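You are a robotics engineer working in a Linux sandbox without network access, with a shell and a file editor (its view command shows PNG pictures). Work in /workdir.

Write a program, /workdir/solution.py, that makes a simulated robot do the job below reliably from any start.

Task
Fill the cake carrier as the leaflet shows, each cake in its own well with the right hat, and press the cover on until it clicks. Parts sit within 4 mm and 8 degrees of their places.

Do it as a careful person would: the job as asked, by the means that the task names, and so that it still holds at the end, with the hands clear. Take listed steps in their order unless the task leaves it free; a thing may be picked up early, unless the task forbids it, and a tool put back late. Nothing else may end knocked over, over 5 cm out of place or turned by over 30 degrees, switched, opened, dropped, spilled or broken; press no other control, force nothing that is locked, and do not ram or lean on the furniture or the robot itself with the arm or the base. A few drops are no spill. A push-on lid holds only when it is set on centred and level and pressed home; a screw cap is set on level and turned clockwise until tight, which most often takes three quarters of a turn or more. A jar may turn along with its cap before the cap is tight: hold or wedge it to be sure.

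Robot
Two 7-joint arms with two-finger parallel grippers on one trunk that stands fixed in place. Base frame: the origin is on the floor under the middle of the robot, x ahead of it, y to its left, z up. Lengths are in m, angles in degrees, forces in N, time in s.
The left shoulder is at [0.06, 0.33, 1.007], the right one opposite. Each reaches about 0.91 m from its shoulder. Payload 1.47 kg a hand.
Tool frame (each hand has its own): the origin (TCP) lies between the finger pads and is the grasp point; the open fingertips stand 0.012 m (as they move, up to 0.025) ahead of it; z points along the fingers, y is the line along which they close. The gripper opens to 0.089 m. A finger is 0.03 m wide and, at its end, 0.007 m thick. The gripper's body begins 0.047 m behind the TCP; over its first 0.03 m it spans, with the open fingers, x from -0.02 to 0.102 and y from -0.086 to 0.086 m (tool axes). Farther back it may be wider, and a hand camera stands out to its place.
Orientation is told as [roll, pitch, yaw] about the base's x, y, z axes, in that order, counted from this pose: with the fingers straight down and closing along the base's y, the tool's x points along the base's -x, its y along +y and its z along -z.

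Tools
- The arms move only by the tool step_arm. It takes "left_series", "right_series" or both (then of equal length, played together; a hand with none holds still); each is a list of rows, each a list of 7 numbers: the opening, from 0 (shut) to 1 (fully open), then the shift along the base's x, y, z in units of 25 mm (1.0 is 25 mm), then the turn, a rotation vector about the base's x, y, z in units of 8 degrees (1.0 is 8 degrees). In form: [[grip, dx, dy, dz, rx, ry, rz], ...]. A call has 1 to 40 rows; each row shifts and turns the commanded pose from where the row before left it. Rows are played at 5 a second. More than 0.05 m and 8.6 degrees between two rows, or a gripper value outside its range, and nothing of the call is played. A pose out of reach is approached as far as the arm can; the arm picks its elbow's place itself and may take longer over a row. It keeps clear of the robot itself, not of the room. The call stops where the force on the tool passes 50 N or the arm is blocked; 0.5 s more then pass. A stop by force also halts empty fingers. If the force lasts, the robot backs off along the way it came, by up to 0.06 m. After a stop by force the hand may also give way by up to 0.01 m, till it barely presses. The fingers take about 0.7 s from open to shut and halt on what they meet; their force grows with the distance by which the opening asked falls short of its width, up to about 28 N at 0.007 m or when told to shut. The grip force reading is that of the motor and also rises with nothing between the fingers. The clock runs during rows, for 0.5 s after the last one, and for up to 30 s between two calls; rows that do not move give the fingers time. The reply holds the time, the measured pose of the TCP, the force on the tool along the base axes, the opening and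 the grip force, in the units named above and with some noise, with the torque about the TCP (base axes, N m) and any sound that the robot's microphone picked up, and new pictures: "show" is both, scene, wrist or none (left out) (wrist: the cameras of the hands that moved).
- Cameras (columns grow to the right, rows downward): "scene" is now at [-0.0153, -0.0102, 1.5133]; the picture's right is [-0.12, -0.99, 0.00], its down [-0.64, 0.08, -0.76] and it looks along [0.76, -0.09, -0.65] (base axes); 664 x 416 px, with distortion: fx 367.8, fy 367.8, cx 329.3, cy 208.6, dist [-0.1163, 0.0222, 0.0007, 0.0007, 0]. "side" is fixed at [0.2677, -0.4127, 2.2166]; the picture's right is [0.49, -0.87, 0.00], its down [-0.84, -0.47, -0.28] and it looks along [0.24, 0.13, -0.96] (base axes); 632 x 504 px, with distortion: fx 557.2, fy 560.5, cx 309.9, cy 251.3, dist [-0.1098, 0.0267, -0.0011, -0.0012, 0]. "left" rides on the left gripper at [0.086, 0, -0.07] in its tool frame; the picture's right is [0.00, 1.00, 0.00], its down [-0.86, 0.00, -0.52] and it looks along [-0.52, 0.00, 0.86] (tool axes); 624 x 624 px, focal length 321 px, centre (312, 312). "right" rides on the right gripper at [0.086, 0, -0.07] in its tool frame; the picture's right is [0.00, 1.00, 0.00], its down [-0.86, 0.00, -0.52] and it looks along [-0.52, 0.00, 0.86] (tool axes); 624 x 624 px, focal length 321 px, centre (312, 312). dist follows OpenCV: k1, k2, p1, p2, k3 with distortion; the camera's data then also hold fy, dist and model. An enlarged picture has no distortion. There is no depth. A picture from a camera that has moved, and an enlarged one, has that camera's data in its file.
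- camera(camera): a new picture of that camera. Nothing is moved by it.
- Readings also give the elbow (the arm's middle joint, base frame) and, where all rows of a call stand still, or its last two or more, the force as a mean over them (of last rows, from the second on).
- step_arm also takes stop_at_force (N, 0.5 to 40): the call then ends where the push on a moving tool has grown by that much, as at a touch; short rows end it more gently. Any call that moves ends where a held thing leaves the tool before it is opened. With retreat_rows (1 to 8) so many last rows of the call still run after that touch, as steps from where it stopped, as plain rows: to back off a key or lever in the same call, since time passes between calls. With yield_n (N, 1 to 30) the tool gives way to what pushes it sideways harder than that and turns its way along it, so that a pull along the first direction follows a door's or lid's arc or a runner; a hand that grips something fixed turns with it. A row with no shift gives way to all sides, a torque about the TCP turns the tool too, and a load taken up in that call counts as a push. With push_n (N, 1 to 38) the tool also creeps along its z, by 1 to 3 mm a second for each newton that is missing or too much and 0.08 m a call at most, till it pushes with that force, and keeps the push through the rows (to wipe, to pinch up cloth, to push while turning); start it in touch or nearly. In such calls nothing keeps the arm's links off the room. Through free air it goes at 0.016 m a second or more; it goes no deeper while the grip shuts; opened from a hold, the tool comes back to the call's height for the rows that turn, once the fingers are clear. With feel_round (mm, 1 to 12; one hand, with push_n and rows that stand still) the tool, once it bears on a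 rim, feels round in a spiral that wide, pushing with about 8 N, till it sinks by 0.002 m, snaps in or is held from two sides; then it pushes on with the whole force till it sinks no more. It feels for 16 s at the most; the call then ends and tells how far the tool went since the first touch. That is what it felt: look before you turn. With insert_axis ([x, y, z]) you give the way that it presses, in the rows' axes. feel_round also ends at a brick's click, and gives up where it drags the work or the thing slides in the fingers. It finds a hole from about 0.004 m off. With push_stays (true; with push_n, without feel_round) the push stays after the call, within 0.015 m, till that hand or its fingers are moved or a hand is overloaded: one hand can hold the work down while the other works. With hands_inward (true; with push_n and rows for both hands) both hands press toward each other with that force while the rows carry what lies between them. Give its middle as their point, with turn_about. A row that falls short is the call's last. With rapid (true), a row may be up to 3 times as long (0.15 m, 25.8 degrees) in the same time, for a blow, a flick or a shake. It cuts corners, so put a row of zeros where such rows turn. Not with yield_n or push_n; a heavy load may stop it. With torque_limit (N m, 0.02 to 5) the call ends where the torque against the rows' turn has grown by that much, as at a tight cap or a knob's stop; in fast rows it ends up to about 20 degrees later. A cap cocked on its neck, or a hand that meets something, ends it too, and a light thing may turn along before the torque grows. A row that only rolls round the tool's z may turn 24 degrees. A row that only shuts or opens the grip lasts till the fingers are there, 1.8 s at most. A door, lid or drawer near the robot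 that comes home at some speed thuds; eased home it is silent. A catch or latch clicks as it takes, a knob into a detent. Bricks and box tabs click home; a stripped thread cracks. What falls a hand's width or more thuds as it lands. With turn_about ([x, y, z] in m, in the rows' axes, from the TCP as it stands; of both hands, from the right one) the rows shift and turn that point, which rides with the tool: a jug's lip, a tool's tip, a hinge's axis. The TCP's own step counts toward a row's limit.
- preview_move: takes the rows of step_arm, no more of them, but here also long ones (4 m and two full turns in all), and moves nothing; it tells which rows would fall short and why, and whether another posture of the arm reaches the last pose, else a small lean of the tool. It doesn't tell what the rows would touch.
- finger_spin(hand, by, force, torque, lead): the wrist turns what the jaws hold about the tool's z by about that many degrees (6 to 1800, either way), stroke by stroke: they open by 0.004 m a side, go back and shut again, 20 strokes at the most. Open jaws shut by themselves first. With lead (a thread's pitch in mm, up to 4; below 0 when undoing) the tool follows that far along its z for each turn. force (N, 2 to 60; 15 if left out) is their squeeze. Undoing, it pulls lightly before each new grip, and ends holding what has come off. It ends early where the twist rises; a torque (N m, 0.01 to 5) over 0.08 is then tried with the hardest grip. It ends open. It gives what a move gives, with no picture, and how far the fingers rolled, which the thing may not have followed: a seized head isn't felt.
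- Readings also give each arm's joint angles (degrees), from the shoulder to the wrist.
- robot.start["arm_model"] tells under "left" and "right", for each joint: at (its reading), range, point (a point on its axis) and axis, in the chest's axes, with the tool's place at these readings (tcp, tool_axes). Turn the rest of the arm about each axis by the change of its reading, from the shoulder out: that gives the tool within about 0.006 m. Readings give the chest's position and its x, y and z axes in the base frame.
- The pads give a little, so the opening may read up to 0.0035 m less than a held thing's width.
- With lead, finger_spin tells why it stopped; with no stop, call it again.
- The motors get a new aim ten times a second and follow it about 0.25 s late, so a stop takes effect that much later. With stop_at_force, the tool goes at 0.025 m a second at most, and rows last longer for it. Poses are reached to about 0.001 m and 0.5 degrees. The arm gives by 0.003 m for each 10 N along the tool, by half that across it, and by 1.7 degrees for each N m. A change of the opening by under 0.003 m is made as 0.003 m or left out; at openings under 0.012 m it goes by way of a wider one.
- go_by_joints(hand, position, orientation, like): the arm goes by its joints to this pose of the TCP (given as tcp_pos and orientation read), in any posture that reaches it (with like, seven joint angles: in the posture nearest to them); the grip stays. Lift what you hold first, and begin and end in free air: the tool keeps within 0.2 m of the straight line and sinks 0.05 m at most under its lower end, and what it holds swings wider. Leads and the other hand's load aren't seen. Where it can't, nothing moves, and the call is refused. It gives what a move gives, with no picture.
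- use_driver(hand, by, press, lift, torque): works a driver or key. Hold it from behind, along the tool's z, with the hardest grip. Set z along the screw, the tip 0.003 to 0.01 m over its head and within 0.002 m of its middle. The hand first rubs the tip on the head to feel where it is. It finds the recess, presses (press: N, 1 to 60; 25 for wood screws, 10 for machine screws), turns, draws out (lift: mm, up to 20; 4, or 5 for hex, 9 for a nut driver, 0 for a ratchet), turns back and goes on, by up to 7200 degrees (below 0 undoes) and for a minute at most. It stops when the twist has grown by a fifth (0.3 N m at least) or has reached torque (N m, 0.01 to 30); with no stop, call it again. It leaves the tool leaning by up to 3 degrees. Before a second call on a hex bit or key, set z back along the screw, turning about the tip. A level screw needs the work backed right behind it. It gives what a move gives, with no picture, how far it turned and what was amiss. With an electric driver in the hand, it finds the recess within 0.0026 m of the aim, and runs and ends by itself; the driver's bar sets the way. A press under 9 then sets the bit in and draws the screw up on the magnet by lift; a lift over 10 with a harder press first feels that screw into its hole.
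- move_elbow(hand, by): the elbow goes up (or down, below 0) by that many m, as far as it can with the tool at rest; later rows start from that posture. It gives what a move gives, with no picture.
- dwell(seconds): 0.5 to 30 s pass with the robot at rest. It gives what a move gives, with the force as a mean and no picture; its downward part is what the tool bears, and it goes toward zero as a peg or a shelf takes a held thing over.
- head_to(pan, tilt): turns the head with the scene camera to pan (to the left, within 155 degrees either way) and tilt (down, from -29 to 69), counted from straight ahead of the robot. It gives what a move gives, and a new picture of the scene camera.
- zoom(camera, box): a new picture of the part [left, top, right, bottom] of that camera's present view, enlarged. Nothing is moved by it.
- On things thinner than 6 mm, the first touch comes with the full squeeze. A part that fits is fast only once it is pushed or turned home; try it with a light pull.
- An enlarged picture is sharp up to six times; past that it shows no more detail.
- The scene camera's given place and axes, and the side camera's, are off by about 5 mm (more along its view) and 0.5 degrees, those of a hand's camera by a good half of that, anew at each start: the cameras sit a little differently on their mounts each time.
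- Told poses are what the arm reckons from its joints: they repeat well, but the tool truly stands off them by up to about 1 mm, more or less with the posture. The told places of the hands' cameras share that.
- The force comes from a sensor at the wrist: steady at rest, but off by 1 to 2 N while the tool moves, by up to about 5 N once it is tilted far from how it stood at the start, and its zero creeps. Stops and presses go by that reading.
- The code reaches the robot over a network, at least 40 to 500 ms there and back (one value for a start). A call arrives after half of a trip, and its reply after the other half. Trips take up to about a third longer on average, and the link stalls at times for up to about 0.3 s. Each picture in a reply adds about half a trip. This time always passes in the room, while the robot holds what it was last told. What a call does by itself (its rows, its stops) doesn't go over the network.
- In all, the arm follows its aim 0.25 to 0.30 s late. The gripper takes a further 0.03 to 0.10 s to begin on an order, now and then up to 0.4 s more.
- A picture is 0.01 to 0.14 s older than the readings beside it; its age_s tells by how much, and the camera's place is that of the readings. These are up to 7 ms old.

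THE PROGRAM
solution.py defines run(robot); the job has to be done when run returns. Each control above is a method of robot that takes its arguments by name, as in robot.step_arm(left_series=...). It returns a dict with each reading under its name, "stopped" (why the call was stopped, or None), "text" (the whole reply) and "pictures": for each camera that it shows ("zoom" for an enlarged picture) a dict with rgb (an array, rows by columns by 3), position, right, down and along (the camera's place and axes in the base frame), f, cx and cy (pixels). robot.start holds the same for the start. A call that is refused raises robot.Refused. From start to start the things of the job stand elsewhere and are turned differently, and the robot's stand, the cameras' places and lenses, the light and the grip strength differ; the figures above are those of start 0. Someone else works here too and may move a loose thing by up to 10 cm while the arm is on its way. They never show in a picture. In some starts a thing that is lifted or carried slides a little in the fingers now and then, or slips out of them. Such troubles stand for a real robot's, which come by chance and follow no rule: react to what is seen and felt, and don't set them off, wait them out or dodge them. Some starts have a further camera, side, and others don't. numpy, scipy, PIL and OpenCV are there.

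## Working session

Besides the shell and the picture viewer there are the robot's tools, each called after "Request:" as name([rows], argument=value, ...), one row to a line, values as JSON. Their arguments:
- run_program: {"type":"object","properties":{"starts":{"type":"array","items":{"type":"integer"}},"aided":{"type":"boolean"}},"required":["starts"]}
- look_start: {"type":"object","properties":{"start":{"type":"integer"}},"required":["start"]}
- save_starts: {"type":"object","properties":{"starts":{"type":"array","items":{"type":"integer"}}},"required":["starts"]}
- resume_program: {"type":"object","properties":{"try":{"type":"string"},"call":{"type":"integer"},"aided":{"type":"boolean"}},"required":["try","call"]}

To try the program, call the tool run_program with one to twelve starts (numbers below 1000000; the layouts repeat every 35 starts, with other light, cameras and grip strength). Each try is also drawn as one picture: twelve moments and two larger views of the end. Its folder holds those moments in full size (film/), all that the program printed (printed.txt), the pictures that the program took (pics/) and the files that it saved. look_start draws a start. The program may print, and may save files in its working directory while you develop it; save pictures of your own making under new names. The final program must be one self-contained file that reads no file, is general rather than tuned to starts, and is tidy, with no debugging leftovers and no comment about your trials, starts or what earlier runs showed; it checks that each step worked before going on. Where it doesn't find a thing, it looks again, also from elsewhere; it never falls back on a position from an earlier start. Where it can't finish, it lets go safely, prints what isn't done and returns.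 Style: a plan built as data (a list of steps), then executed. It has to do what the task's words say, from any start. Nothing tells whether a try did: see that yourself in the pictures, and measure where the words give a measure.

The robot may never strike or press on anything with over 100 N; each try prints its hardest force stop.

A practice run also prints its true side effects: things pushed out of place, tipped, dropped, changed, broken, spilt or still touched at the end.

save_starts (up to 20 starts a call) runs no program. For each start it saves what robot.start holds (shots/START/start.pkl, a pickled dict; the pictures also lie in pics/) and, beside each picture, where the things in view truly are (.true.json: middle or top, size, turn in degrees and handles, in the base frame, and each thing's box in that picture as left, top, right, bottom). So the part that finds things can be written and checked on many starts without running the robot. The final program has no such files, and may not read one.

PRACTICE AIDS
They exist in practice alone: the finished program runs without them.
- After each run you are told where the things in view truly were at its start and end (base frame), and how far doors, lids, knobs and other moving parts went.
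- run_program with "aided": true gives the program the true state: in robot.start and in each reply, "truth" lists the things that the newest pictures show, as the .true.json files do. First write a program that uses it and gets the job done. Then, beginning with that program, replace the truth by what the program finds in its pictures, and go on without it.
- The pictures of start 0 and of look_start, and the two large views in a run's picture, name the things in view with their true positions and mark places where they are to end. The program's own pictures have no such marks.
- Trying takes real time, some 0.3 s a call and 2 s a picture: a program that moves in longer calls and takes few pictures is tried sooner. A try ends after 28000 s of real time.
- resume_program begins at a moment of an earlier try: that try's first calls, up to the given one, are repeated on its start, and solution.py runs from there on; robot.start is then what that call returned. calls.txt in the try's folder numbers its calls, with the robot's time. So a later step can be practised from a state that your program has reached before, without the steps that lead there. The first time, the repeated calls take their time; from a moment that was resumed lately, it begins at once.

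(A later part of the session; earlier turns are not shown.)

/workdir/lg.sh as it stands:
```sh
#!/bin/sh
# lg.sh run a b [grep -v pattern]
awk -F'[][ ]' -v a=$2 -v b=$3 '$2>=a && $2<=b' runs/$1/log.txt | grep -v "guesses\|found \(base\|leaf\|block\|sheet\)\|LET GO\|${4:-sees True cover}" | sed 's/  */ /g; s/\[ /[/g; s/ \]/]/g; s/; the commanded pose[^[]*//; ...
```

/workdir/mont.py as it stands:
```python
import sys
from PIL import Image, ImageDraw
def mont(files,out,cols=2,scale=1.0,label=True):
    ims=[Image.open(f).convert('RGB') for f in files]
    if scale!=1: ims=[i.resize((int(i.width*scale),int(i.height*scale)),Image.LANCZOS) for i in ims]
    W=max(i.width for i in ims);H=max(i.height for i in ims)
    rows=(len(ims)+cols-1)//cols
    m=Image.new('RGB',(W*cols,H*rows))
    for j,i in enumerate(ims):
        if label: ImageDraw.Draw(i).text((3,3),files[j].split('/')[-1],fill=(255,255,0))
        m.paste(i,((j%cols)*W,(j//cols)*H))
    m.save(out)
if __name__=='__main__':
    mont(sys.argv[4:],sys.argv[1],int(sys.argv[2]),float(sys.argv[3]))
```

Request:
run_program(starts=[20,21,22,23,24], aided=true)

```text
start 20: the program ran to its end; ended at 1250 s after 657 calls; force stops 0; side effects: none; picture: runs/039_start20/film.png
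truly, at the start (base frame, m): teal carrier base middle [0.679, 0.032, 0.751], turned 175.0 degrees; white six well insert middle [0.748, 0.305, 0.761], turned -90.0 degrees; lemon bite cake middle [0.592, 0.295, 0.767], turned -86.0 degrees; blue hat pick middle [0.714, -0.157, 0.751], turned -118.0 degrees; red velvet bite cake middle [0.473, 0.407, 0.767], turned 76.0 degrees; green hat pick middle [0.692, -0.447, 0.75], turned 25.0 degrees; chocolate bite cake middle [0.598, 0.426, 0.767], turned 12.0 degrees; pink hat pick middle [0.664, -0.15, 0.75], turned -88.0 degrees; chocolate bite cake middle [0.581, 0.226, 0.767], turned 4.0 degrees; pink hat pick middle [0.574, -0.493, 0.751], turned 51.0 degrees; red velvet bite cake middle [0.502, 0.198, 0.767], turned -34.0 degrees; green hat pick middle [0.555, -0.289, 0.78], turned -170.0 degrees; lemon bite cake middle [0.51, 0.29, 0.767], turned -86.0 degrees; blue hat pick middle [0.484, -0.478, 0.751], turned -84.0 degrees; clear carrier cover middle [0.726, -0.31, 0.811], turned -12.0 degrees; pick block middle [0.543, -0.311, 0.752], turned -89.0 degrees
truly, at the end (base frame, m): teal carrier base middle [0.68, 0.032, 0.751], turned 175.0 degrees; white six well insert middle [0.681, 0.032, 0.765], turned 175.0 degrees; lemon bite cake middle [0.76, 0.066, 0.767], turned -132.0 degrees; blue hat pick middle [0.714, -0.157, 0.751], turned -118.0 degrees; red velvet bite cake middle [0.685, 0.072, 0.767], turned -21.0 degrees; green hat pick middle [0.685, 0.072, 0.806], turned 32.0 degrees; chocolate bite cake middle [0.608, 0.078, 0.767], turned 10.0 degrees; pink hat pick middle [0.664, -0.15, 0.75], turned -88.0 degrees; chocolate bite cake middle [0.754, -0.015, 0.767], turned 14.0 degrees; pink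 hat pick middle [0.754, -0.014, 0.806], turned -68.0 degrees; red velvet bite cake middle [0.678, -0.008, 0.767], turned -92.0 degrees; green hat pick middle [0.543, -0.324, 0.775], turned 160.0 degrees; lemon bite cake middle [0.602, -0.002, 0.767], turned -109.0 degrees; blue hat pick middle [0.76, 0.066, 0.806], turned -129.0 degrees; clear carrier cover middle [0.726, -0.31, 0.811], turned -12.0 degrees; pick block middle [0.542, -0.311, 0.752], turned -88.0 degrees
[482 895s] the grip on the green hat missed
[566 1049s] there is no way to take the green hat
[587 1091s] there is no way to take the green hat
[609 1142s] there is no way to take the green hat
[631 1192s] there is no way to take the green hat
[653 1238s] there is no way to take the green hat
[654 1250s] Not in place: green hat, pink hat, blue hat, cover
calls 654 sim 1250s real 1610s cpu 140s mem 309

start 21: the program ran to its end; ended at 927 s after 539 calls; force stops 0; side effects: none; picture: runs/039_start21/film.png
truly, at the start (base frame, m): teal carrier base middle [0.568, 0.006, 0.751], turned -88.0 degrees; white six well insert middle [0.641, 0.317, 0.761], turned -86.0 degrees; lemon bite cake middle [0.504, 0.299, 0.767], turned -132.0 degrees; blue hat pick middle [0.643, -0.471, 0.751], turned -140.0 degrees; red velvet bite cake middle [0.386, 0.447, 0.766], turned -98.0 degrees; green hat pick middle [0.43, -0.216, 0.757], turned 12.0 degrees; chocolate bite cake middle [0.501, 0.425, 0.767], turned 88.0 degrees; pink hat pick middle [0.408, -0.193, 0.751], turned 173.0 degrees; chocolate bite cake middle [0.489, 0.208, 0.767], turned 103.0 degrees; pink hat pick middle [0.518, -0.183, 0.758], turned 161.0 degrees; red velvet bite cake middle [0.389, 0.153, 0.765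], turned -30.0 degrees; green hat pick middle [0.593, -0.462, 0.75], turned -32.0 degrees; lemon bite cake middle [0.414, 0.307, 0.767], turned -87.0 degrees; blue hat pick middle [0.564, -0.196, 0.751], turned 72.0 degrees; clear carrier cover middle [0.814, -0.31, 0.811], turned -36.0 degrees; pick block middle [0.479, -0.285, 0.752], turned -86.0 degrees
truly, at the end (base frame, m): teal carrier base middle [0.571, 0.008, 0.751], turned -88.0 degrees; white six well insert middle [0.571, 0.008, 0.765], turned -88.0 degrees; lemon bite cake middle [0.529, 0.083, 0.767], turned -114.0 degrees; blue hat pick middle [0.614, -0.066, 0.806], turned -78.0 degrees; red velvet bite cake middle [0.531, 0.007, 0.767], turned -131.0 degrees; green hat pick middle [0.531, 0.008, 0.806], turned 47.0 degrees; chocolate bite cake middle [0.533, -0.068, 0.767], turned 46.0 degrees; pink hat pick middle [0.533, -0.069, 0.806], turned -66.0 degrees; chocolate bite cake middle [0.609, 0.086, 0.767], turned 64.0 degrees; pink hat pick middle [0.609, 0.086, 0.806], turned -72.0 degrees; red velvet bite cake middle [0.61, 0.01, 0.767], turned 15.0 degrees; green hat pick middle [0.611, 0.01, 0.806], turned -80.0 degrees; lemon bite cake middle [0.614, -0.066, 0.767], turned -73.0 degrees; blue hat pick middle [0.529, 0.083, 0.806], turned -101.0 degrees; clear carrier cover middle [0.571, 0.008, 0.815], turned 92.0 degrees; small baking sheet middle [0.455, 0.309, 0.742], turned -87.0 degrees
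[84 145s] the lemon cake is not where it was
[539 927s] The carrier is filled and its cover has clicked home.
calls 539 sim 927s real 1046s cpu 75s mem 332

start 22: the program ran to its end; ended at 1180 s after 618 calls; force stops 0; side effects: none; picture: runs/039_start22/film.png
truly, at the start (base frame, m): teal carrier base middle [0.586, -0.135, 0.751], turned 3.0 degrees; white six well insert middle [0.672, 0.163, 0.761], turned -93.0 degrees; lemon bite cake middle [0.519, 0.162, 0.767], turned -95.0 degrees; blue hat pick middle [0.378, -0.179, 0.751], turned -20.0 degrees; red velvet bite cake middle [0.449, 0.367, 0.763], turned -159.0 degrees; green hat pick middle [0.466, -0.323, 0.751], turned -70.0 degrees; chocolate bite cake middle [0.546, 0.271, 0.767], turned -109.0 degrees; pink hat pick middle [0.556, -0.461, 0.751], turned 52.0 degrees; chocolate bite cake middle [0.511, 0.074, 0.767], turned -95.0 degrees; pink hat pick middle [0.443, -0.494, 0.75], turned 48.0 degrees; red velvet bite cake middle [0.431, 0.049, 0.767], turned -85.0 degrees; green hat pick middle [0.519, -0.345, 0.75], turned 120.0 degrees; lemon bite cake middle [0.411, 0.159, 0.767], turned 154.0 degrees; blue hat pick middle [0.474, -0.436, 0.751], turned 45.0 degrees; clear carrier cover middle [0.711, -0.465, 0.811], turned -5.0 degrees; pick block middle [0.396, -0.412, 0.752], turned -97.0 degrees
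truly, at the end (base frame, m): teal carrier base middle [0.591, -0.135, 0.751], turned 0.0 degrees; white six well insert middle [0.591, -0.134, 0.765], turned -180.0 degrees; lemon bite cake middle [0.667, -0.094, 0.767], turned -136.0 degrees; blue hat pick middle [0.667, -0.094, 0.806], turned -95.0 degrees; red velvet bite cake middle [0.591, -0.094, 0.767], turned 115.0 degrees; green hat pick middle [0.591, -0.093, 0.806], turned 42.0 degrees; chocolate bite cake middle [0.515, -0.096, 0.767], turned -141.0 degrees; pink hat pick middle [0.516, -0.096, 0.806], turned 23.0 degrees; chocolate bite cake middle [0.668, -0.174, 0.767], turned -172.0 degrees; pink hat pick middle [0.669, -0.175, 0.806], turned -85.0 degrees; red velvet bite cake middle [0.592, -0.173, 0.767], turned -45.0 degrees; green hat pick middle [0.593, -0.173, 0.806], turned -57.0 degrees; lemon bite cake middle [0.516, -0.175, 0.767], turned 158.0 degrees; blue hat pick middle [0.516, -0.175, 0.806], turned -52.0 degrees; clear carrier cover middle [0.591, -0.135, 0.815], turned 0.0 degrees; pick block middle [0.396, -0.412, 0.752], turned -97.0 degrees
[49 99s] the insert is not where it was
[566 1081s] the cover does not go into its place
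[616 1180s] The carrier is filled and its cover has clicked home.
calls 616 sim 1180s real 1422s cpu 74s mem 361

start 23: the program ran to its end; ended at 990 s after 479 calls; force stops 0; side effects: none; picture: runs/039_start23/film.png
truly, at the start (base frame, m): teal carrier base middle [0.59, 0.056, 0.751], turned -3.0 degrees; white six well insert middle [0.64, 0.289, 0.761], turned -93.0 degrees; lemon bite cake middle [0.51, 0.32, 0.767], turned -93.0 degrees; blue hat pick middle [0.385, -0.586, 0.75], turned 163.0 degrees; red velvet bite cake middle [0.411, 0.471, 0.766], turned -49.0 degrees; green hat pick middle [0.42, -0.462, 0.76], turned -3.0 degrees; chocolate bite cake middle [0.532, 0.469, 0.765], turned -179.0 degrees; pink hat pick middle [0.376, -0.289, 0.75], turned 23.0 degrees; chocolate bite cake middle [0.506, 0.232, 0.767], turned -93.0 degrees; pink hat pick middle [0.642, -0.106, 0.751], turned -100.0 degrees; red velvet bite cake middle [0.419, 0.194, 0.767], turned 103.0 degrees; green hat pick middle [0.571, -0.051, 0.75], turned -106.0 degrees; lemon bite cake middle [0.429, 0.324, 0.767], turned -93.0 degrees; blue hat pick middle [0.348, -0.39, 0.75], turned 47.0 degrees; clear carrier cover middle [0.7, -0.317, 0.811], turned -32.0 degrees; small baking sheet middle [0.47, 0.322, 0.742], turned -93.0 degrees
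truly, at the end (base frame, m): teal carrier base middle [0.589, 0.056, 0.751], turned -3.0 degrees; white six well insert middle [0.589, 0.056, 0.765], turned 177.0 degrees; lemon bite cake middle [0.667, 0.092, 0.767], turned -145.0 degrees; blue hat pick middle [0.667, 0.092, 0.806], turned 11.0 degrees; red velvet bite cake middle [0.588, 0.015, 0.767], turned 178.0 degrees; green hat pick middle [0.592, 0.095, 0.806], turned -23.0 degrees; chocolate bite cake middle [0.663, 0.012, 0.767], turned 123.0 degrees; pink hat pick middle [0.515, 0.099, 0.806], turned 42.0 degrees; chocolate bite cake middle [0.514, 0.098, 0.767], turned -123.0 degrees; pink hat pick middle [0.664, 0.011, 0.806], turned -39.0 degrees; red velvet bite cake middle [0.592, 0.095, 0.767], turned 44.0 degrees; green hat pick middle [0.587, 0.015, 0.806], turned 23.0 degrees; lemon bite cake middle [0.511, 0.018, 0.767], turned -119.0 degrees; blue hat pick middle [0.512, 0.018, 0.806], turned 24.0 degrees; clear carrier cover middle [0.589, 0.056, 0.815], turned -3.0 degrees; small baking sheet middle [0.47, 0.322, 0.742], turned -93.0 degrees
[477 990s] The carrier is filled and its cover has clicked home.
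calls 477 sim 990s real 1078s cpu 53s mem 302

start 24: the program ran to its end; ended at 986 s after 553 calls; force stops 2, the hardest at 50 N; side effects: none; picture: runs/039_start24/film.png
truly, at the start (base frame, m): teal carrier base middle [0.581, 0.036, 0.751], turned -87.0 degrees; white six well insert middle [0.666, 0.357, 0.761], turned -86.0 degrees; lemon bite cake middle [0.497, 0.289, 0.767], turned 68.0 degrees; blue hat pick middle [0.467, -0.398, 0.75], turned -66.0 degrees; red velvet bite cake middle [0.411, 0.423, 0.767], turned 57.0 degrees; green hat pick middle [0.51, -0.454, 0.751], turned 66.0 degrees; chocolate bite cake middle [0.532, 0.446, 0.767], turned 1.0 degrees; pink hat pick middle [0.406, 0.067, 0.751], turned 51.0 degrees; chocolate bite cake middle [0.553, 0.214, 0.767], turned 3.0 degrees; pink hat pick middle [0.411, -0.049, 0.75], turned 102.0 degrees; red velvet bite cake middle [0.4, 0.229, 0.766], turned -116.0 degrees; green hat pick middle [0.441, -0.376, 0.75], turned -84.0 degrees; lemon bite cake middle [0.388, 0.307, 0.765], turned -178.0 degrees; blue hat pick middle [0.423, -0.102, 0.751], turned 95.0 degrees; clear carrier cover middle [0.729, -0.317, 0.811], turned 48.0 degrees; small baking sheet middle [0.478, 0.314, 0.742], turned -86.0 degrees
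truly, at the end (base frame, m): teal carrier base middle [0.578, 0.039, 0.751], turned -88.0 degrees; white six well insert middle [0.577, 0.039, 0.765], turned -88.0 degrees; lemon bite cake middle [0.62, -0.034, 0.767], turned 29.0 degrees; blue hat pick middle [0.62, -0.034, 0.806], turned 21.0 degrees; red velvet bite cake middle [0.617, 0.041, 0.767], turned 26.0 degrees; green hat pick middle [0.617, 0.042, 0.806], turned 29.0 degrees; chocolate bite cake middle [0.614, 0.117, 0.767], turned -70.0 degrees; pink hat pick middle [0.541, -0.038, 0.806], turned -44.0 degrees; chocolate bite cake middle [0.541, -0.038, 0.767], turned -59.0 degrees; pink hat pick middle [0.614, 0.116, 0.806], turned -131.0 degrees; red velvet bite cake middle [0.537, 0.038, 0.767], turned -80.0 degrees; green hat pick middle [0.537, 0.038, 0.806], turned 124.0 degrees; lemon bite cake middle [0.534, 0.113, 0.767], turned -143.0 degrees; blue hat pick middle [0.533, 0.112, 0.806], turned -111.0 degrees; clear carrier cover middle [0.578, 0.039, 0.815], turned 92.0 degrees; small baking sheet middle [0.478, 0.314, 0.742], turned -86.0 degrees
[188 326s] the chocolate cake does not go into its place
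[549 986s] The carrier is filled and its cover has clicked home.
calls 549 sim 986s real 1173s cpu 74s mem 315
```

```bash
cd /workdir; W=200 ./lg.sh 039_start20 330 570 "sees True \(cover\|insert\|.* cake\|base\)\|found\|closer \(pink\|blue\)\|MOVED" | cut -c1-190
```

```text
[333] sees True green hat q0.96 at [0.554 -0.288 0.785] tilt 1 err [-0.1 -0.3 2.1] ttilt 1
[336] lower short -0.6 xy [-1.1 0.2] ang 0.3 F [-2.3 -1.8 0.2] w 0.0364
[354] sees True green hat q0.95 at [0.552 -0.289 0.786] tilt 1 err [-0.5 -0.8 2.4] ttilt 1
[357] lower short -0.2 xy [-1.2 0.] ang 0.3 F [-2.4 -1.9 0.2] w 0.0393
[375] sees True green hat q0.96 at [0.551 -0.289 0.786] tilt 1 err [-0.3 -0.7 2.5] ttilt 1
[378] lower short -0.7 xy [0.2 0.5] ang 0.3 F [-2.2 -2.1 0.5] w 0.0393
[396] sees True green hat q0.95 at [0.55 -0.289 0.788] tilt 1 err [0. -0.8 3.] ttilt 1
[399] lower short -1.1 xy [0. 0.2] ang 0.3 F [-2.1 -1.8 0.2] w 0.0364
[417] sees True green hat q0.96 at [0.55 -0.289 0.789] tilt 1 err [-0.1 -0.8 2.8] ttilt 1
[420] lower short 0.6 xy [-0.6 0.6] ang 0.4 F [-2.3 -2.3 0.2] w 0.0364
[438] sees True green hat q0.94 at [0.548 -0.289 0.791] tilt 2 err [-0.7 -0.1 2.6] ttilt 2
[441] lower short -0.7 xy [1.1 0.9] ang 0.2 F [-2. -2.2 0.2] w 0.0393
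[459] sees True green hat q0.96 at [0.55 -0.289 0.795] tilt 1 err [-0.1 -0.2 2.6] ttilt 1
[459] transfer green hat [0.55 -0.289 0.784] 2.7 left lean 66 w0.024 cost 2.1 tool-tilt 67 
[469] ! step_arm stopped in row 16 (right hand): force[] [[-2.1, -2.2, 0.3], [-0.3, -0.6, -0.2]]
[469] lower short 10.1 xy [-0.2 0.2] ang 0.2 F [-0.3 -0.6 -0.2] w 0.0
[472] HOLD DOWN right lean 55 w0 cost 1.4 tool-tilt 55 [0.5338 -0.3684 0.7902] [-11.9 0.4 30.1] [0.5 0.2 -14.6]
[474] sees True green hat q0.96 at [0.547 -0.29 0.795] tilt 1 err [-0.8 -0.8 2.4] ttilt 1
[477] lower short -0.8 xy [-0.8 -0.] ang 0.2 F [-2.1 -2.1 0.5] w 0.0393
[480] NOT HOLDING 0.0179 0.1
[482] PRINT the grip on the green hat missed
[489] SURVEY
[498] REVIEW
[501] sees True blue hat q0.86 at [0.761 0.065 0.807] tilt 0 err [1. -0.6 1.4] ttilt 0
[501] sees True pink hat q0.91 at [0.754 -0.014 0.81] tilt 1 err [-0. -0.1 3.7] ttilt 0
[505] closer green hat [0.703 -0.451 0.753] 1 ['green hat q0.88 at [0.693 -0.448 0.751] tilt 103 err [0.7 -0.6 0.6] ttilt 103']
[511] closer green hat [0.68 -0.425 0.753] 2 []
[514] closer green hat [0.547 -0.29 0.784] 1 ['green hat q0.94 at [0.546 -0.327 0.752] tilt 96 err [2.9 -3.5 -23.2] ttilt 104']
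[520] transfer green hat [0.702 -0.452 0.753] 2.1 right lean 105 w0.024 cost 0.1 tool-tilt 2 via [0.694 -0.457 0.754]
[520] transfer green hat [0.549 -0.317 0.753] 2.1 right lean 105 w0.024 cost 0.1 tool-tilt 9 via [0.531 -0.3 0.754]
[520] transfer pink hat [0.654 -0.15 0.753] 2.1 right lean 105 w0.024 cost 0.1 tool-tilt 2 via [0.648 -0.138 0.754]
[520] transfer blue hat [0.706 -0.152 0.753] 2.1 right lean 105 w0.024 cost 0.1 tool-tilt 3 via [0.688 -0.137 0.754]
[520] DO green hat
[520] transfer green hat [0.702 -0.452 0.753] 3.4 right lean 105 w0.024 cost 0.5 tool-tilt 20 via [0.485 0.059 0.754]
[520] transfer green hat [0.549 -0.317 0.753] inf NONE 
[520] transfer green hat [0.702 -0.452 0.753] 3.4 right lean 105 w0.024 cost 0.5 tool-tilt 20 via [0.485 0.059 0.754]
[525] sees True green hat q0.86 at [0.693 -0.448 0.751] tilt 103 err [0.7 -1. 0.5] ttilt 103
[528] lower short 0.5 xy [0.2 -0.3] ang 0.4 F [0.2 -0.2 -0.4] w 0.038
[534] hold True green hat q0.67 at [0.485 0.043 0.83] tilt 103 err [0.7 0.1 -0.] ttilt 103 shift [-0.5 0.1 0.5] [-0.1 -0.3 0.2] w 0.0244 16.9
[537] lower short 0.3 xy [-0.3 0.] ang 0.5 F [0.1 -0.4 1.5] w 0.0244
[539] transfer green hat [0.485 0.054 0.753] 1.3 right lean 66 w0.024 cost 0.7 tool-tilt 37 
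[543] sees True green hat q0.96 at [0.483 0.041 0.751] tilt 103 err [-0. -1.7 0.6] ttilt 103
[546] lower short 0.6 xy [0.3 -0.1] ang 0.1 F [0.3 -0.6 -0.5] w 0.0364
[552] hold True green hat q0.95 at [0.687 0.074 0.891] tilt 1 err [0.1 -0.2 -0.3] ttilt 1 shift [-0.9 0.1 2.1] [0.3 -0.7 0.2] w 0.0237 16.2
[557] lower short -0.2 xy [-0.3 0.2] ang 0.4 F [-0.1 -0.4 -0.4] w 0.0237
[561] sees True green hat q0.95 at [0.685 0.072 0.809] tilt 0 err [-0.4 -0.1 2.7] ttilt 0
[566] DO green hat
[566] transfer green hat [0.549 -0.317 0.753] inf NONE 
[566] CLEARING None None
[566] PRINT there is no way to take the green hat
[566] SURVEY
```

```bash
cd /workdir && W=200 ./lg.sh 039_start20 255 332 "sees True \(cover\|insert\|.* cake\|base\)\|found\|closer \(pink\|blue\)\|MOVED" | cut -c1-160 | head -30;  W=200 ./lg.sh 039_start20 570 660 "sees True\|found\|closer \(pink\|blue\)\|MOVED\|transfer \(pink\|blue\)" | cut -c1-160; ls runs/039_start20/v | grep -E "^0(459|474|514|58|60).*green.*jpg"; python mont.py pics/m.png 4 0.6 runs/039_start20/v/0459*green*.jpg runs/039_start20/v/0474*green*.jpg runs/039_start20/v/0514*green*.jpg $(ls runs/039_start20/v/058*closer_green*.jpg | head -1)
```

```text
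[255] lower short 0.8 xy [0.2 -0.4] ang 0.4 F [-0.3 0. 0.2] w 0.0377
[263] hold True pink hat q0.90 at [0.757 -0.012 0.893] tilt 1 err [-0.4 -0.5 0.1] ttilt 1 shift [2.1 -0.1 2.8] [-0.8 -0.6 -0.4] w 0.0239 16.0
[268] lower short 0.5 xy [0. -0.1] ang 0.1 F [-0.3 -0.7 -0.6] w 0.0239
[272] sees True pink hat q0.96 at [0.754 -0.014 0.808] tilt 0 err [0. -0.3 2.] ttilt 0
[277] DO green hat
[277] transfer green hat [0.702 -0.452 0.753] 3.1 right lean 105 w0.024 cost 0.5 tool-tilt 20 via [0.485 0.059 0.754]
[277] transfer green hat [0.556 -0.289 0.771] 2.3 left lean 66 w0.024 cost 1.9 tool-tilt 66 
[277] transfer green hat [0.556 -0.289 0.771] 2.3 left lean 66 w0.024 cost 1.9 tool-tilt 66 
[285] ! step_arm stopped in row 17 (right hand): force[] [[-2.4, -1.7, -0.1], [-0.3, -0.7, -0.1]]
[285] lower short 10.0 xy [-0.3 0.2] ang 0.3 F [-0.3 -0.7 -0.1] w 0.0
[288] HOLD DOWN right lean 55 w0 cost 1.3 tool-tilt 55 [0.5332 -0.3664 0.7902] [-12.5 0.1 29.8] [0.7 0.3 -14.7]
[290] sees True green hat q0.96 at [0.555 -0.289 0.783] tilt 0 err [0.1 -0.2 2.6] ttilt 0
[293] lower short -0.2 xy [1.3 -0.3] ang 0.1 F [-2.5 -2.2 0.8] w 0.038
[312] sees True green hat q0.95 at [0.555 -0.288 0.784] tilt 1 err [-0.7 -0.5 2.1] ttilt 0
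[315] lower short 0.7 xy [-0.3 -0.] ang 0.4 F [-2. -2. 0.1] w 0.0364
[575] REVIEW
[581] closer green hat [0.546 -0.319 0.753] 1 ['green hat q0.92 at [0.545 -0.325 0.76] tilt 96 err [2.5 -1.3 -14.9] ttilt 104']
[587] transfer green hat [0.549 -0.315 0.761] 2.1 right lean 105 w0.024 cost 0.1 tool-tilt 9 via [0.531 -0.3 0.754]
[587] DO green hat
[587] transfer green hat [0.549 -0.315 0.761] inf NONE 
[587] CLEARING None None
[587] PRINT there is no way to take the green hat
[588] SURVEY
[597] REVIEW
[603] closer green hat [0.544 -0.32 0.753] 1 ['green hat q0.92 at [0.545 -0.325 0.76] tilt 96 err [2.4 -1.2 -15.] ttilt 104']
[609] transfer green hat [0.549 -0.315 0.761] 2.1 right lean 105 w0.024 cost 0.1 tool-tilt 9 via [0.531 -0.3 0.754]
[609] DO green hat
[609] transfer green hat [0.549 -0.315 0.761] inf NONE 
[609] CLEARING None None
[609] PRINT there is no way to take the green hat
[610] SURVEY
[619] REVIEW
[625] closer green hat [0.546 -0.319 0.757] 1 ['green hat q0.92 at [0.545 -0.325 0.76] tilt 96 err [2.4 -1.3 -15.] ttilt 104']
[631] transfer green hat [0.549 -0.315 0.761] 2.1 right lean 105 w0.024 cost 0.1 tool-tilt 9 via [0.531 -0.3 0.754]
[631] DO green hat
[631] transfer green hat [0.549 -0.315 0.761] inf NONE 
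[631] CLEARING None None
[631] PRINT there is no way to take the green hat
[632] SURVEY
[641] REVIEW
[647] closer green hat [0.546 -0.318 0.753] 1 ['green hat q0.92 at [0.545 -0.325 0.76] tilt 96 err [2.3 -1.3 -15.3] ttilt 104']
[653] transfer green hat [0.549 -0.315 0.761] 2.1 right lean 105 w0.024 cost 0.1 tool-tilt 9 via [0.531 -0.3 0.754]
[653] DO green hat
[653] transfer green hat [0.549 -0.315 0.761] inf NONE 
[653] CLEARING None None
[653] PRINT there is no way to take the green hat
[654] PRINT Not in place: green hat, pink hat, blue hat, cover
0459_sees_green_hat.jpg
0474_sees_green_hat.jpg
0514_closer_green_hat.jpg
0581_closer_green_hat.jpg
0600_sees_green_hat.jpg
0603_closer_green_hat.jpg
```

View /workdir/pics/m.png

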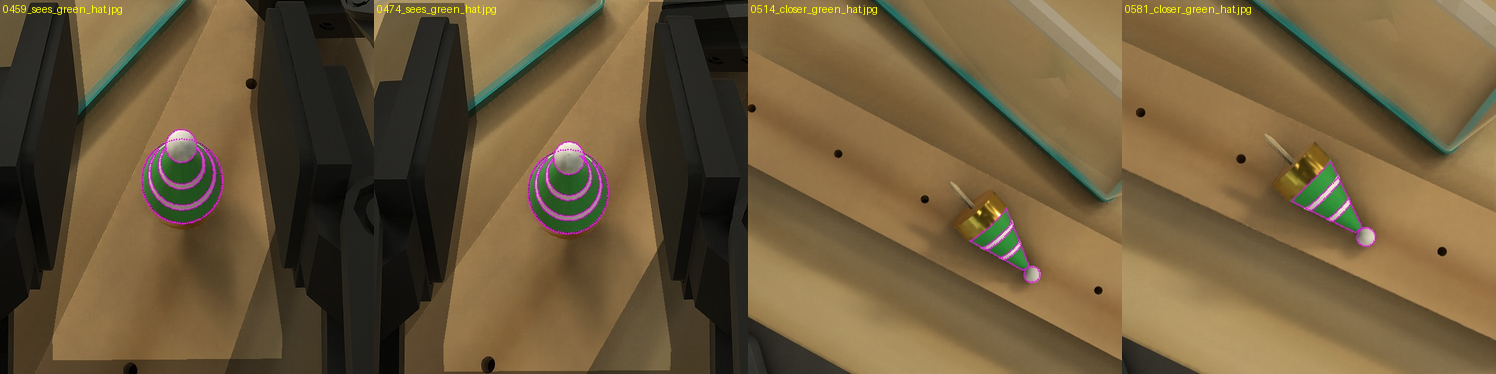

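```bash
cd /workdir && W=230 ./lg.sh 039_start22 520 616 "sees True \(insert\|.* cake\|.* hat\)\|found\|closer\|MOVED" | cut -c1-175 ; echo; W=230 ./lg.sh 039_start24 135 240 "sees True \(cover\)\|found\|closer\|MOVED\|transfer.*hat" | cut -c1-175 | head -48
```

```text
[522] lower short 0.0 xy [-0.1 -0.3] ang 0.1 F [0.3 0.4 0.5] w 0.0463
[528] hold True cover q0.66 at [0.592 -0.136 0.93] tilt 2 err [3.7 -0.1 1.4] ttilt 0 dyaw 0.3 shift [3.4 0.1 -0.4] [0.1 -2.2 -0.7] w 0.016 28.2
[530] sees True base q0.94 at [0.589 -0.136 0.751] tilt 0 err [2.2 -0.6 0.] ttilt 0 dyaw -0.1
[533] ! step_arm stopped in row 20 (right hand): force[] [[-0.5, 0.2, 0.1], [0.4, 0.6, 1.3]]
[533] lower short 6.1 xy [0.4 0.3] ang 0.2 F [0.4 0.6 1.3] w 0.016
[536] hold True cover q0.64 at [0.589 -0.136 0.929] tilt 0 err [4.1 -0.1 1.3] ttilt 3 dyaw 1.0 shift [0.1 0. 0.2] [-0. 0. -0.] w 0.016 27.7
[538] sees True base q0.94 at [0.59 -0.136 0.751] tilt 0 err [1.5 -0.8 0.] ttilt 0 dyaw 0.6
[541] ! step_arm stopped in row 21 (right hand): force[] [[-0.5, 0.3, -0.2], [0.4, 0.4, -0.5]]
[541] lower short 5.4 xy [0.8 0.3] ang 0.3 F [0.4 0.4 -0.5] w 0.016
[544] hold True cover q0.65 at [0.589 -0.136 0.931] tilt 1 err [3.9 -0.5 1.2] ttilt 2 dyaw 0.5 shift [-0.1 -0. -0.4] [-0. -0.1 0.1] w 0.016 28.0
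[546] sees True base q0.94 at [0.59 -0.136 0.751] tilt 0 err [1.8 -1.3 0.] ttilt 0 dyaw 0.2
[549] ! step_arm stopped in row 21 (right hand): force[] [[-0.5, 0.4, -0.3], [0.6, 0.2, 1.4]]
[549] lower short 5.9 xy [0.8 0.6] ang 0.6 F [0.6 0.2 1.4] w 0.016
[552] hold True cover q0.63 at [0.59 -0.137 0.93] tilt 1 err [4.7 -0.9 0.6] ttilt 3 dyaw 0.4 shift [0. 0. 0.4] [-0.1 0.1 -0.2] w 0.016 27.7
[554] sees True base q0.93 at [0.59 -0.136 0.751] tilt 0 err [1.5 -0.9 0.1] ttilt 0 dyaw 0.3
[557] ! step_arm stopped in row 20 (right hand): force[] [[-0.2, 0.1, -0.1], [0.3, 0.3, 1.0]]
[557] lower short 6.1 xy [0.6 -0.6] ang 0.2 F [0.3 0.3 1.] w 0.016
[560] hold True cover q0.69 at [0.588 -0.137 0.929] tilt 0 err [3.9 -0.8 0.5] ttilt 2 dyaw 0.2 shift [-0.4 0.1 0.1] [-0.1 -0.3 0.1] w 0.016 27.8
[562] sees True base q0.94 at [0.59 -0.137 0.751] tilt 0 err [1.3 -0.8 0.1] ttilt 0 dyaw -0.2
[565] ! step_arm stopped in row 21 (right hand): force[] [[-0.2, 0.2, 0.3], [-0.2, 0.1, -0.2]]
[565] lower short 5.9 xy [-0.1 0.8] ang 0.2 F [-0.2 0.1 -0.2] w 0.016
[566] PRINT the cover does not go into its place
[570] hold True cover q0.93 at [0.708 -0.466 0.891] tilt 3 err [0.4 -1. 1.1] ttilt 2 dyaw -0.0 shift [-3.4 -0.1 0.2] [-0.1 2.3 0.5] w 0.016 28.3
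[573] lower short -0.1 xy [0.5 -0.3] ang 0.4 F [0. 0.2 -0.1] w 0.016
[573] release w 0.016
[578] SURVEY
[587] REVIEW
[590] sees True base q0.98 at [0.59 -0.135 0.751] tilt 0 err [0.9 -0.3 0.] ttilt 0 dyaw 0.5
[590] REVIEW
[593] sees True base q0.96 at [0.59 -0.135 0.751] tilt 0 err [0.8 -0.4 0.] ttilt 0 dyaw 0.5
[593] DO cover
[593] transfer cover [0.713 -0.467 0.796] 0.9 right lean 15 w0.016 cost 0.4 tool-tilt 15 
[597] sees True cover q0.88 at [0.712 -0.467 0.811] tilt 0 err [1. -0.7 0.2] ttilt 0 dyaw 0.2
[600] lower short -0.0 xy [0.4 -0.3] ang 0.0 F [0.1 0.2 0.5] w 0.0456
[606] hold True cover q0.94 at [0.59 -0.136 0.931] tilt 1 err [1.4 -0.9 1.2] ttilt 0 dyaw 0.5 shift [0.9 0.2 -1.] [-0.1 -1. -0.1] w 0.016 27.7
[608] sees True base q0.94 at [0.59 -0.137 0.751] tilt 0 err [1.2 -1.8 0.] ttilt 0 dyaw 0.5
[611] lower short 3.2 xy [0.5 0.4] ang 0.4 F [0.6 0.2 3.4] w 0.016
[612] ! step_arm stopped in row 13 (right hand): force['heard: snap'] [[-0.5, 0.2, -0.3], [-2.3, 0.1, 2.0]]
[612] release w 0.016
[616] PRINT The carrier is filled and its cover has clicked home.

[136] sees True red velvet cake q0.89 at [0.619 0.039 0.769] tilt 1 err [-0.4 -0.7 2.4] ttilt 0
[138] DO chocolate cake
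[138] transfer chocolate cake [0.531 0.446 0.769] 0.3 left lean 10 w0.042 cost 0.1 tool-tilt 7 
[138] transfer chocolate cake [0.554 0.213 0.772] 0.3 left lean 10 w0.042 cost 0.1 tool-tilt 11 
[138] transfer chocolate cake [0.554 0.213 0.772] 0.3 left lean 10 w0.042 cost 0.1 tool-tilt 11 
[142] sees True chocolate cake q0.78 at [0.554 0.213 0.769] tilt 1 err [0.5 -0.7 2.5] ttilt 0
[145] lower short 0.7 xy [0.1 -0.1] ang 0.1 F [0. 0.1 -0.2] w 0.0661
[146] ! step_arm stopped in row 3 (left hand): the force on the tool passed its limit at 50 N (the readings are from after the [] [[-0.2, 0.1, 3.5], [-0.5, 0.1, -0.2]]
[150] hold True chocolate cake q0.78 at [0.547 -0.041 0.847] tilt 3 err [1.7 -2.3 5.1] ttilt 3 shift [3. -0.2 1.1] [-0.6 -2.2 -3.9] w 0.0423 7.1
[152] sees True insert q1.00 at [0.58 0.037 0.766] tilt 0 err [-0. -1. 0.9] ttilt 0 dyaw -0.2
[155] ! step_arm stopped in row 21 (left hand): the force on the tool passed its limit at 50 N (the readings are from after the [] [[0.7, -0.1, 0.2], [0.0, 0.0, -0.4]]
[155] lower short 5.1 xy [-0.5 0.4] ang 0.5 F [0.7 -0.1 0.2] w 0.0423
[158] hold True chocolate cake q0.77 at [0.545 -0.042 0.848] tilt 1 err [2.2 -2.5 5.9] ttilt 1 shift [0.3 -0. -0.3] [-0.9 0.7 -0.9] w 0.0423 7.1
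[160] sees True insert q1.00 at [0.579 0.037 0.766] tilt 0 err [0.2 -1.1 0.9] ttilt 0 dyaw -0.3
[163] ! step_arm stopped in row 20 (left hand): force[] [[0.1, 0.3, 1.1], [-0.5, 0.0, -0.2]]
[163] lower short 4.8 xy [-0.5 0.1] ang 0.4 F [0.1 0.3 1.1] w 0.0429
[166] hold True chocolate cake q0.83 at [0.544 -0.042 0.85] tilt 1 err [4. -2.5 7.6] ttilt 1 shift [1.6 0.2 -1.3] [0.1 1. 0.] w 0.0423 7.7
[168] sees True insert q1.00 at [0.578 0.037 0.766] tilt 0 err [0.4 -0.8 0.9] ttilt 0 dyaw 0.5
[171] ! step_arm stopped in row 18 (left hand): force[] [[0.3, -0.2, 0.0], [-0.3, 0.0, -0.2]]
[171] lower short 6.3 xy [0.3 -0.7] ang 0.2 F [0.3 -0.2 0.] w 0.0429
[174] hold True chocolate cake q0.90 at [0.542 -0.04 0.848] tilt 1 err [3.6 -2.9 7.3] ttilt 1 shift [0.1 0. -0.] [-0.1 0.3 0.1] w 0.0423 7.3
[176] sees True insert q1.00 at [0.578 0.037 0.766] tilt 0 err [0.7 -0.8 1.] ttilt 0 dyaw 0.3
[179] ! step_arm stopped in row 19 (left hand): force[] [[0.3, 0.3, 0.1], [-0.4, 0.2, 0.0]]
[179] lower short 6.2 xy [0.7 0.3] ang 0.3 F [0.3 0.3 0.1] w 0.0423
[182] hold True chocolate cake q0.81 at [0.54 -0.04 0.848] tilt 0 err [2.9 -3.2 7.7] ttilt 1 shift [0.1 0. -0.1] [-0.1 0.3 0.3] w 0.0423 7.5
[184] sees True insert q1.00 at [0.577 0.037 0.766] tilt 0 err [-0.1 -1. 1.] ttilt 0 dyaw 0.1
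[187] ! step_arm stopped in row 9 (left hand): force[] [[0.0, 0.2, -0.2], [-0.3, 0.0, 0.0]]
[187] lower short 21.0 xy [-0.2 0.3] ang 0.2 F [0. 0.2 -0.2] w 0.0423
[188] PRINT the chocolate cake does not go into its place
[191] hold True chocolate cake q0.77 at [0.552 0.214 0.848] tilt 4 err [2.6 -1.4 5.6] ttilt 4 shift [-1.8 -0.2 1.3] [0. -3. -0.7] w 0.0423 7.2
[194] ! step_arm stopped in row 21 (left hand): force[] [[0.2, 0.1, -0.4], [-0.7, 0.0, 0.1]]
[194] lower short 3.5 xy [1. -0.] ang 0.4 F [0.2 0.1 -0.4] w 0.0423
[198] SURVEY
[207] REVIEW
[210] sees True base q0.99 at [0.578 0.038 0.751] tilt 0 err [-0.2 0.4 0.] ttilt 0 dyaw -0.1
[210] sees True insert q0.99 at [0.577 0.038 0.765] tilt 0 err [-0.2 0.4 0.] ttilt 0 dyaw -0.1
[210] sees True lemon cake q0.98 at [0.62 -0.036 0.767] tilt 0 err [0.7 0.4 -0.2] ttilt 0
[210] sees True red velvet cake q0.98 at [0.617 0.04 0.766] tilt 1 err [0.9 0.5 -0.6] ttilt 0
[233] transfer chocolate cake [0.532 0.446 0.769] 2.3 left lean 10 w0.042 cost 0.5 tool-tilt 9 via [0.65 0.421 0.74]
[233] transfer chocolate cake [0.552 0.216 0.772] 2.3 left lean 10 w0.042 cost 0.5 tool-tilt 12 via [0.656 0.341 0.74]
[233] transfer red velvet cake [0.4 0.23 0.768] 2.5 right lean 10 w0.042 cost 0.8 tool-tilt 17 via [0.436 0.083 0.74]
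[233] transfer lemon cake [0.387 0.306 0.77] 2.5 left lean 10 w0.042 cost 1.0 tool-tilt 14 via [0.656 0.341 0.74]
[233] DO chocolate cake
[233] transfer chocolate cake [0.532 0.446 0.769] 1.1 left lean 10 w0.042 cost 0.5 tool-tilt 9 
[233] transfer chocolate cake [0.552 0.216 0.772] 0.9 right lean 10 w0.042 cost 0.7 tool-tilt 12 
[233] transfer chocolate cake [0.552 0.216 0.772] 0.9 right lean 10 w0.042 cost 0.7 tool-tilt 12 
[240] sees True chocolate cake q0.71 at [0.551 0.216 0.768] tilt 1 err [0.1 0.1 0.7] ttilt 0
```

```bash
cd /workdir && V=runs/039_start24/v; python mont.py pics/m.png 4 0.6 $V/0142*cake.jpg $V/0150*hold*.jpg $V/0182*hold*.jpg $V/0240*cake.jpg runs/039_start22/v/0528*hold*.jpg runs/039_start22/v/0570*hold*.jpg $V/0184*.jpg $V/0127*hold*.jpg; grep "hold True.*cake" runs/039_start24/log.txt | sed 's/  */ /g' | cut -c1-170; grep calib runs/039_start24/log.txt; grep "^\[146" runs/039_start24/log.txt | cut -c1-400
```

```text
[71 128s] hold True lemon cake q0.72 at [ 0.626 -0.038 0.849] tilt 0 err [ 1.6 -1.8 4.6] ttilt 0 shift [ 2. -0. -0.7] [-0.1 0. -0.3] w 0.0429 8.8
[79 141s] hold True lemon cake q0.75 at [ 0.623 -0.036 0.847] tilt 1 err [ 0.8 -1.2 4.7] ttilt 1 shift [-0.1 0. 0.1] [ 0. -0.3 -0.3] w 0.0429 8.6
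[87 154s] hold True lemon cake q0.76 at [ 0.623 -0.036 0.848] tilt 1 err [ 1.6 -1.5 4.5] ttilt 1 shift [-0.7 0.1 -0.4] [-0.7 -0.2 1.1] w 0.0429 7.9
[95 168s] hold True lemon cake q0.73 at [ 0.624 -0.036 0.848] tilt 1 err [ 1.1 -2. 4.8] ttilt 0 shift [ 0.1 -0.1 -0.2] [-0.3 -0.4 1.2] w 0.0429 8.5
[103 181s] hold True lemon cake q0.74 at [ 0.623 -0.036 0.847] tilt 1 err [ 1.5 -1.8 4.4] ttilt 0 shift [-0.4 -0. 0.1] [-0.1 -0.5 1.3] w 0.0429 7.8
[127 223s] hold True red velvet cake q0.79 at [0.622 0.039 0.848] tilt 1 err [ 1.9 -1. 4.2] ttilt 1 shift [ 2.1 0.1 -0.3] [-0.5 0.4 0. ] w 0.0423 8.0
[150 264s] hold True chocolate cake q0.78 at [ 0.547 -0.041 0.847] tilt 3 err [ 1.7 -2.3 5.1] ttilt 3 shift [ 3. -0.2 1.1] [-0.6 -2.2 -3.9] w 0.0423 7.1
[158 278s] hold True chocolate cake q0.77 at [ 0.545 -0.042 0.848] tilt 1 err [ 2.2 -2.5 5.9] ttilt 1 shift [ 0.3 -0. -0.3] [-0.9 0.7 -0.9] w 0.0423 7.1
[166 291s] hold True chocolate cake q0.83 at [ 0.544 -0.042 0.85 ] tilt 1 err [ 4. -2.5 7.6] ttilt 1 shift [ 1.6 0.2 -1.3] [0.1 1. 0. ] w 0.0423 7.7
[174 303s] hold True chocolate cake q0.90 at [ 0.542 -0.04 0.848] tilt 1 err [ 3.6 -2.9 7.3] ttilt 1 shift [ 0.1 0. -0. ] [-0.1 0.3 0.1] w 0.0423 7.3
[182 316s] hold True chocolate cake q0.81 at [ 0.54 -0.04 0.848] tilt 0 err [ 2.9 -3.2 7.7] ttilt 1 shift [ 0.1 0. -0.1] [-0.1 0.3 0.3] w 0.0423 7.5
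[191 329s] hold True chocolate cake q0.77 at [0.552 0.214 0.848] tilt 4 err [ 2.6 -1.4 5.6] ttilt 4 shift [-1.8 -0.2 1.3] [ 0. -3. -0.7] w 0.0423 7.2
[248 446s] hold True chocolate cake q0.73 at [ 0.539 -0.038 0.846] tilt 1 err [0.5 0.6 1. ] ttilt 0 shift [-0.8 0.1 0.9] [-0.4 -0.4 -0.2] w 0.0423 9.6
[273 488s] hold True chocolate cake q0.59 at [0.616 0.114 0.848] tilt 4 err [ 1. -0.7 3.8] ttilt 4 shift [1.7 0. 0.1] [-0.9 3.5 -0.7] w 0.0423 8.4
[296 528s] hold True red velvet cake q0.79 at [0.54 0.036 0.846] tilt 1 err [ 0.6 -1.1 3.3] ttilt 1 shift [ 1.2 -0. 1.1] [-0.2 0.6 0.1] w 0.0423 8.7
[319 566s] hold True lemon cake q0.78 at [0.536 0.112 0.848] tilt 0 err [ 2. -0.1 4. ] ttilt 1 shift [ 2.1 0.2 -0.8] [-0.5 0.4 0.6] w 0.0429 7.8
[327 579s] hold True lemon cake q0.80 at [0.535 0.111 0.847] tilt 1 err [ 2.1 -0.6 4.2] ttilt 1 shift [-0.1 -0. -0. ] [-0. -0.8 0.8] w 0.0429 7.5
[9 18s]   calib left [-2.   3.7  5.9] [1.0585 1.0143 0.9411]
[9 18s]   calib right [ 3.9 -0.9  0.2] [0.8951 0.8431 0.7539]
[146 259s]   ! step_arm stopped in row 3 (left hand): the force on the tool passed its limit at 50 N (the readings are from after the  [] [[-0.2, 0.1, 3.5], [-0.5, 0.1, -0.2]]
```

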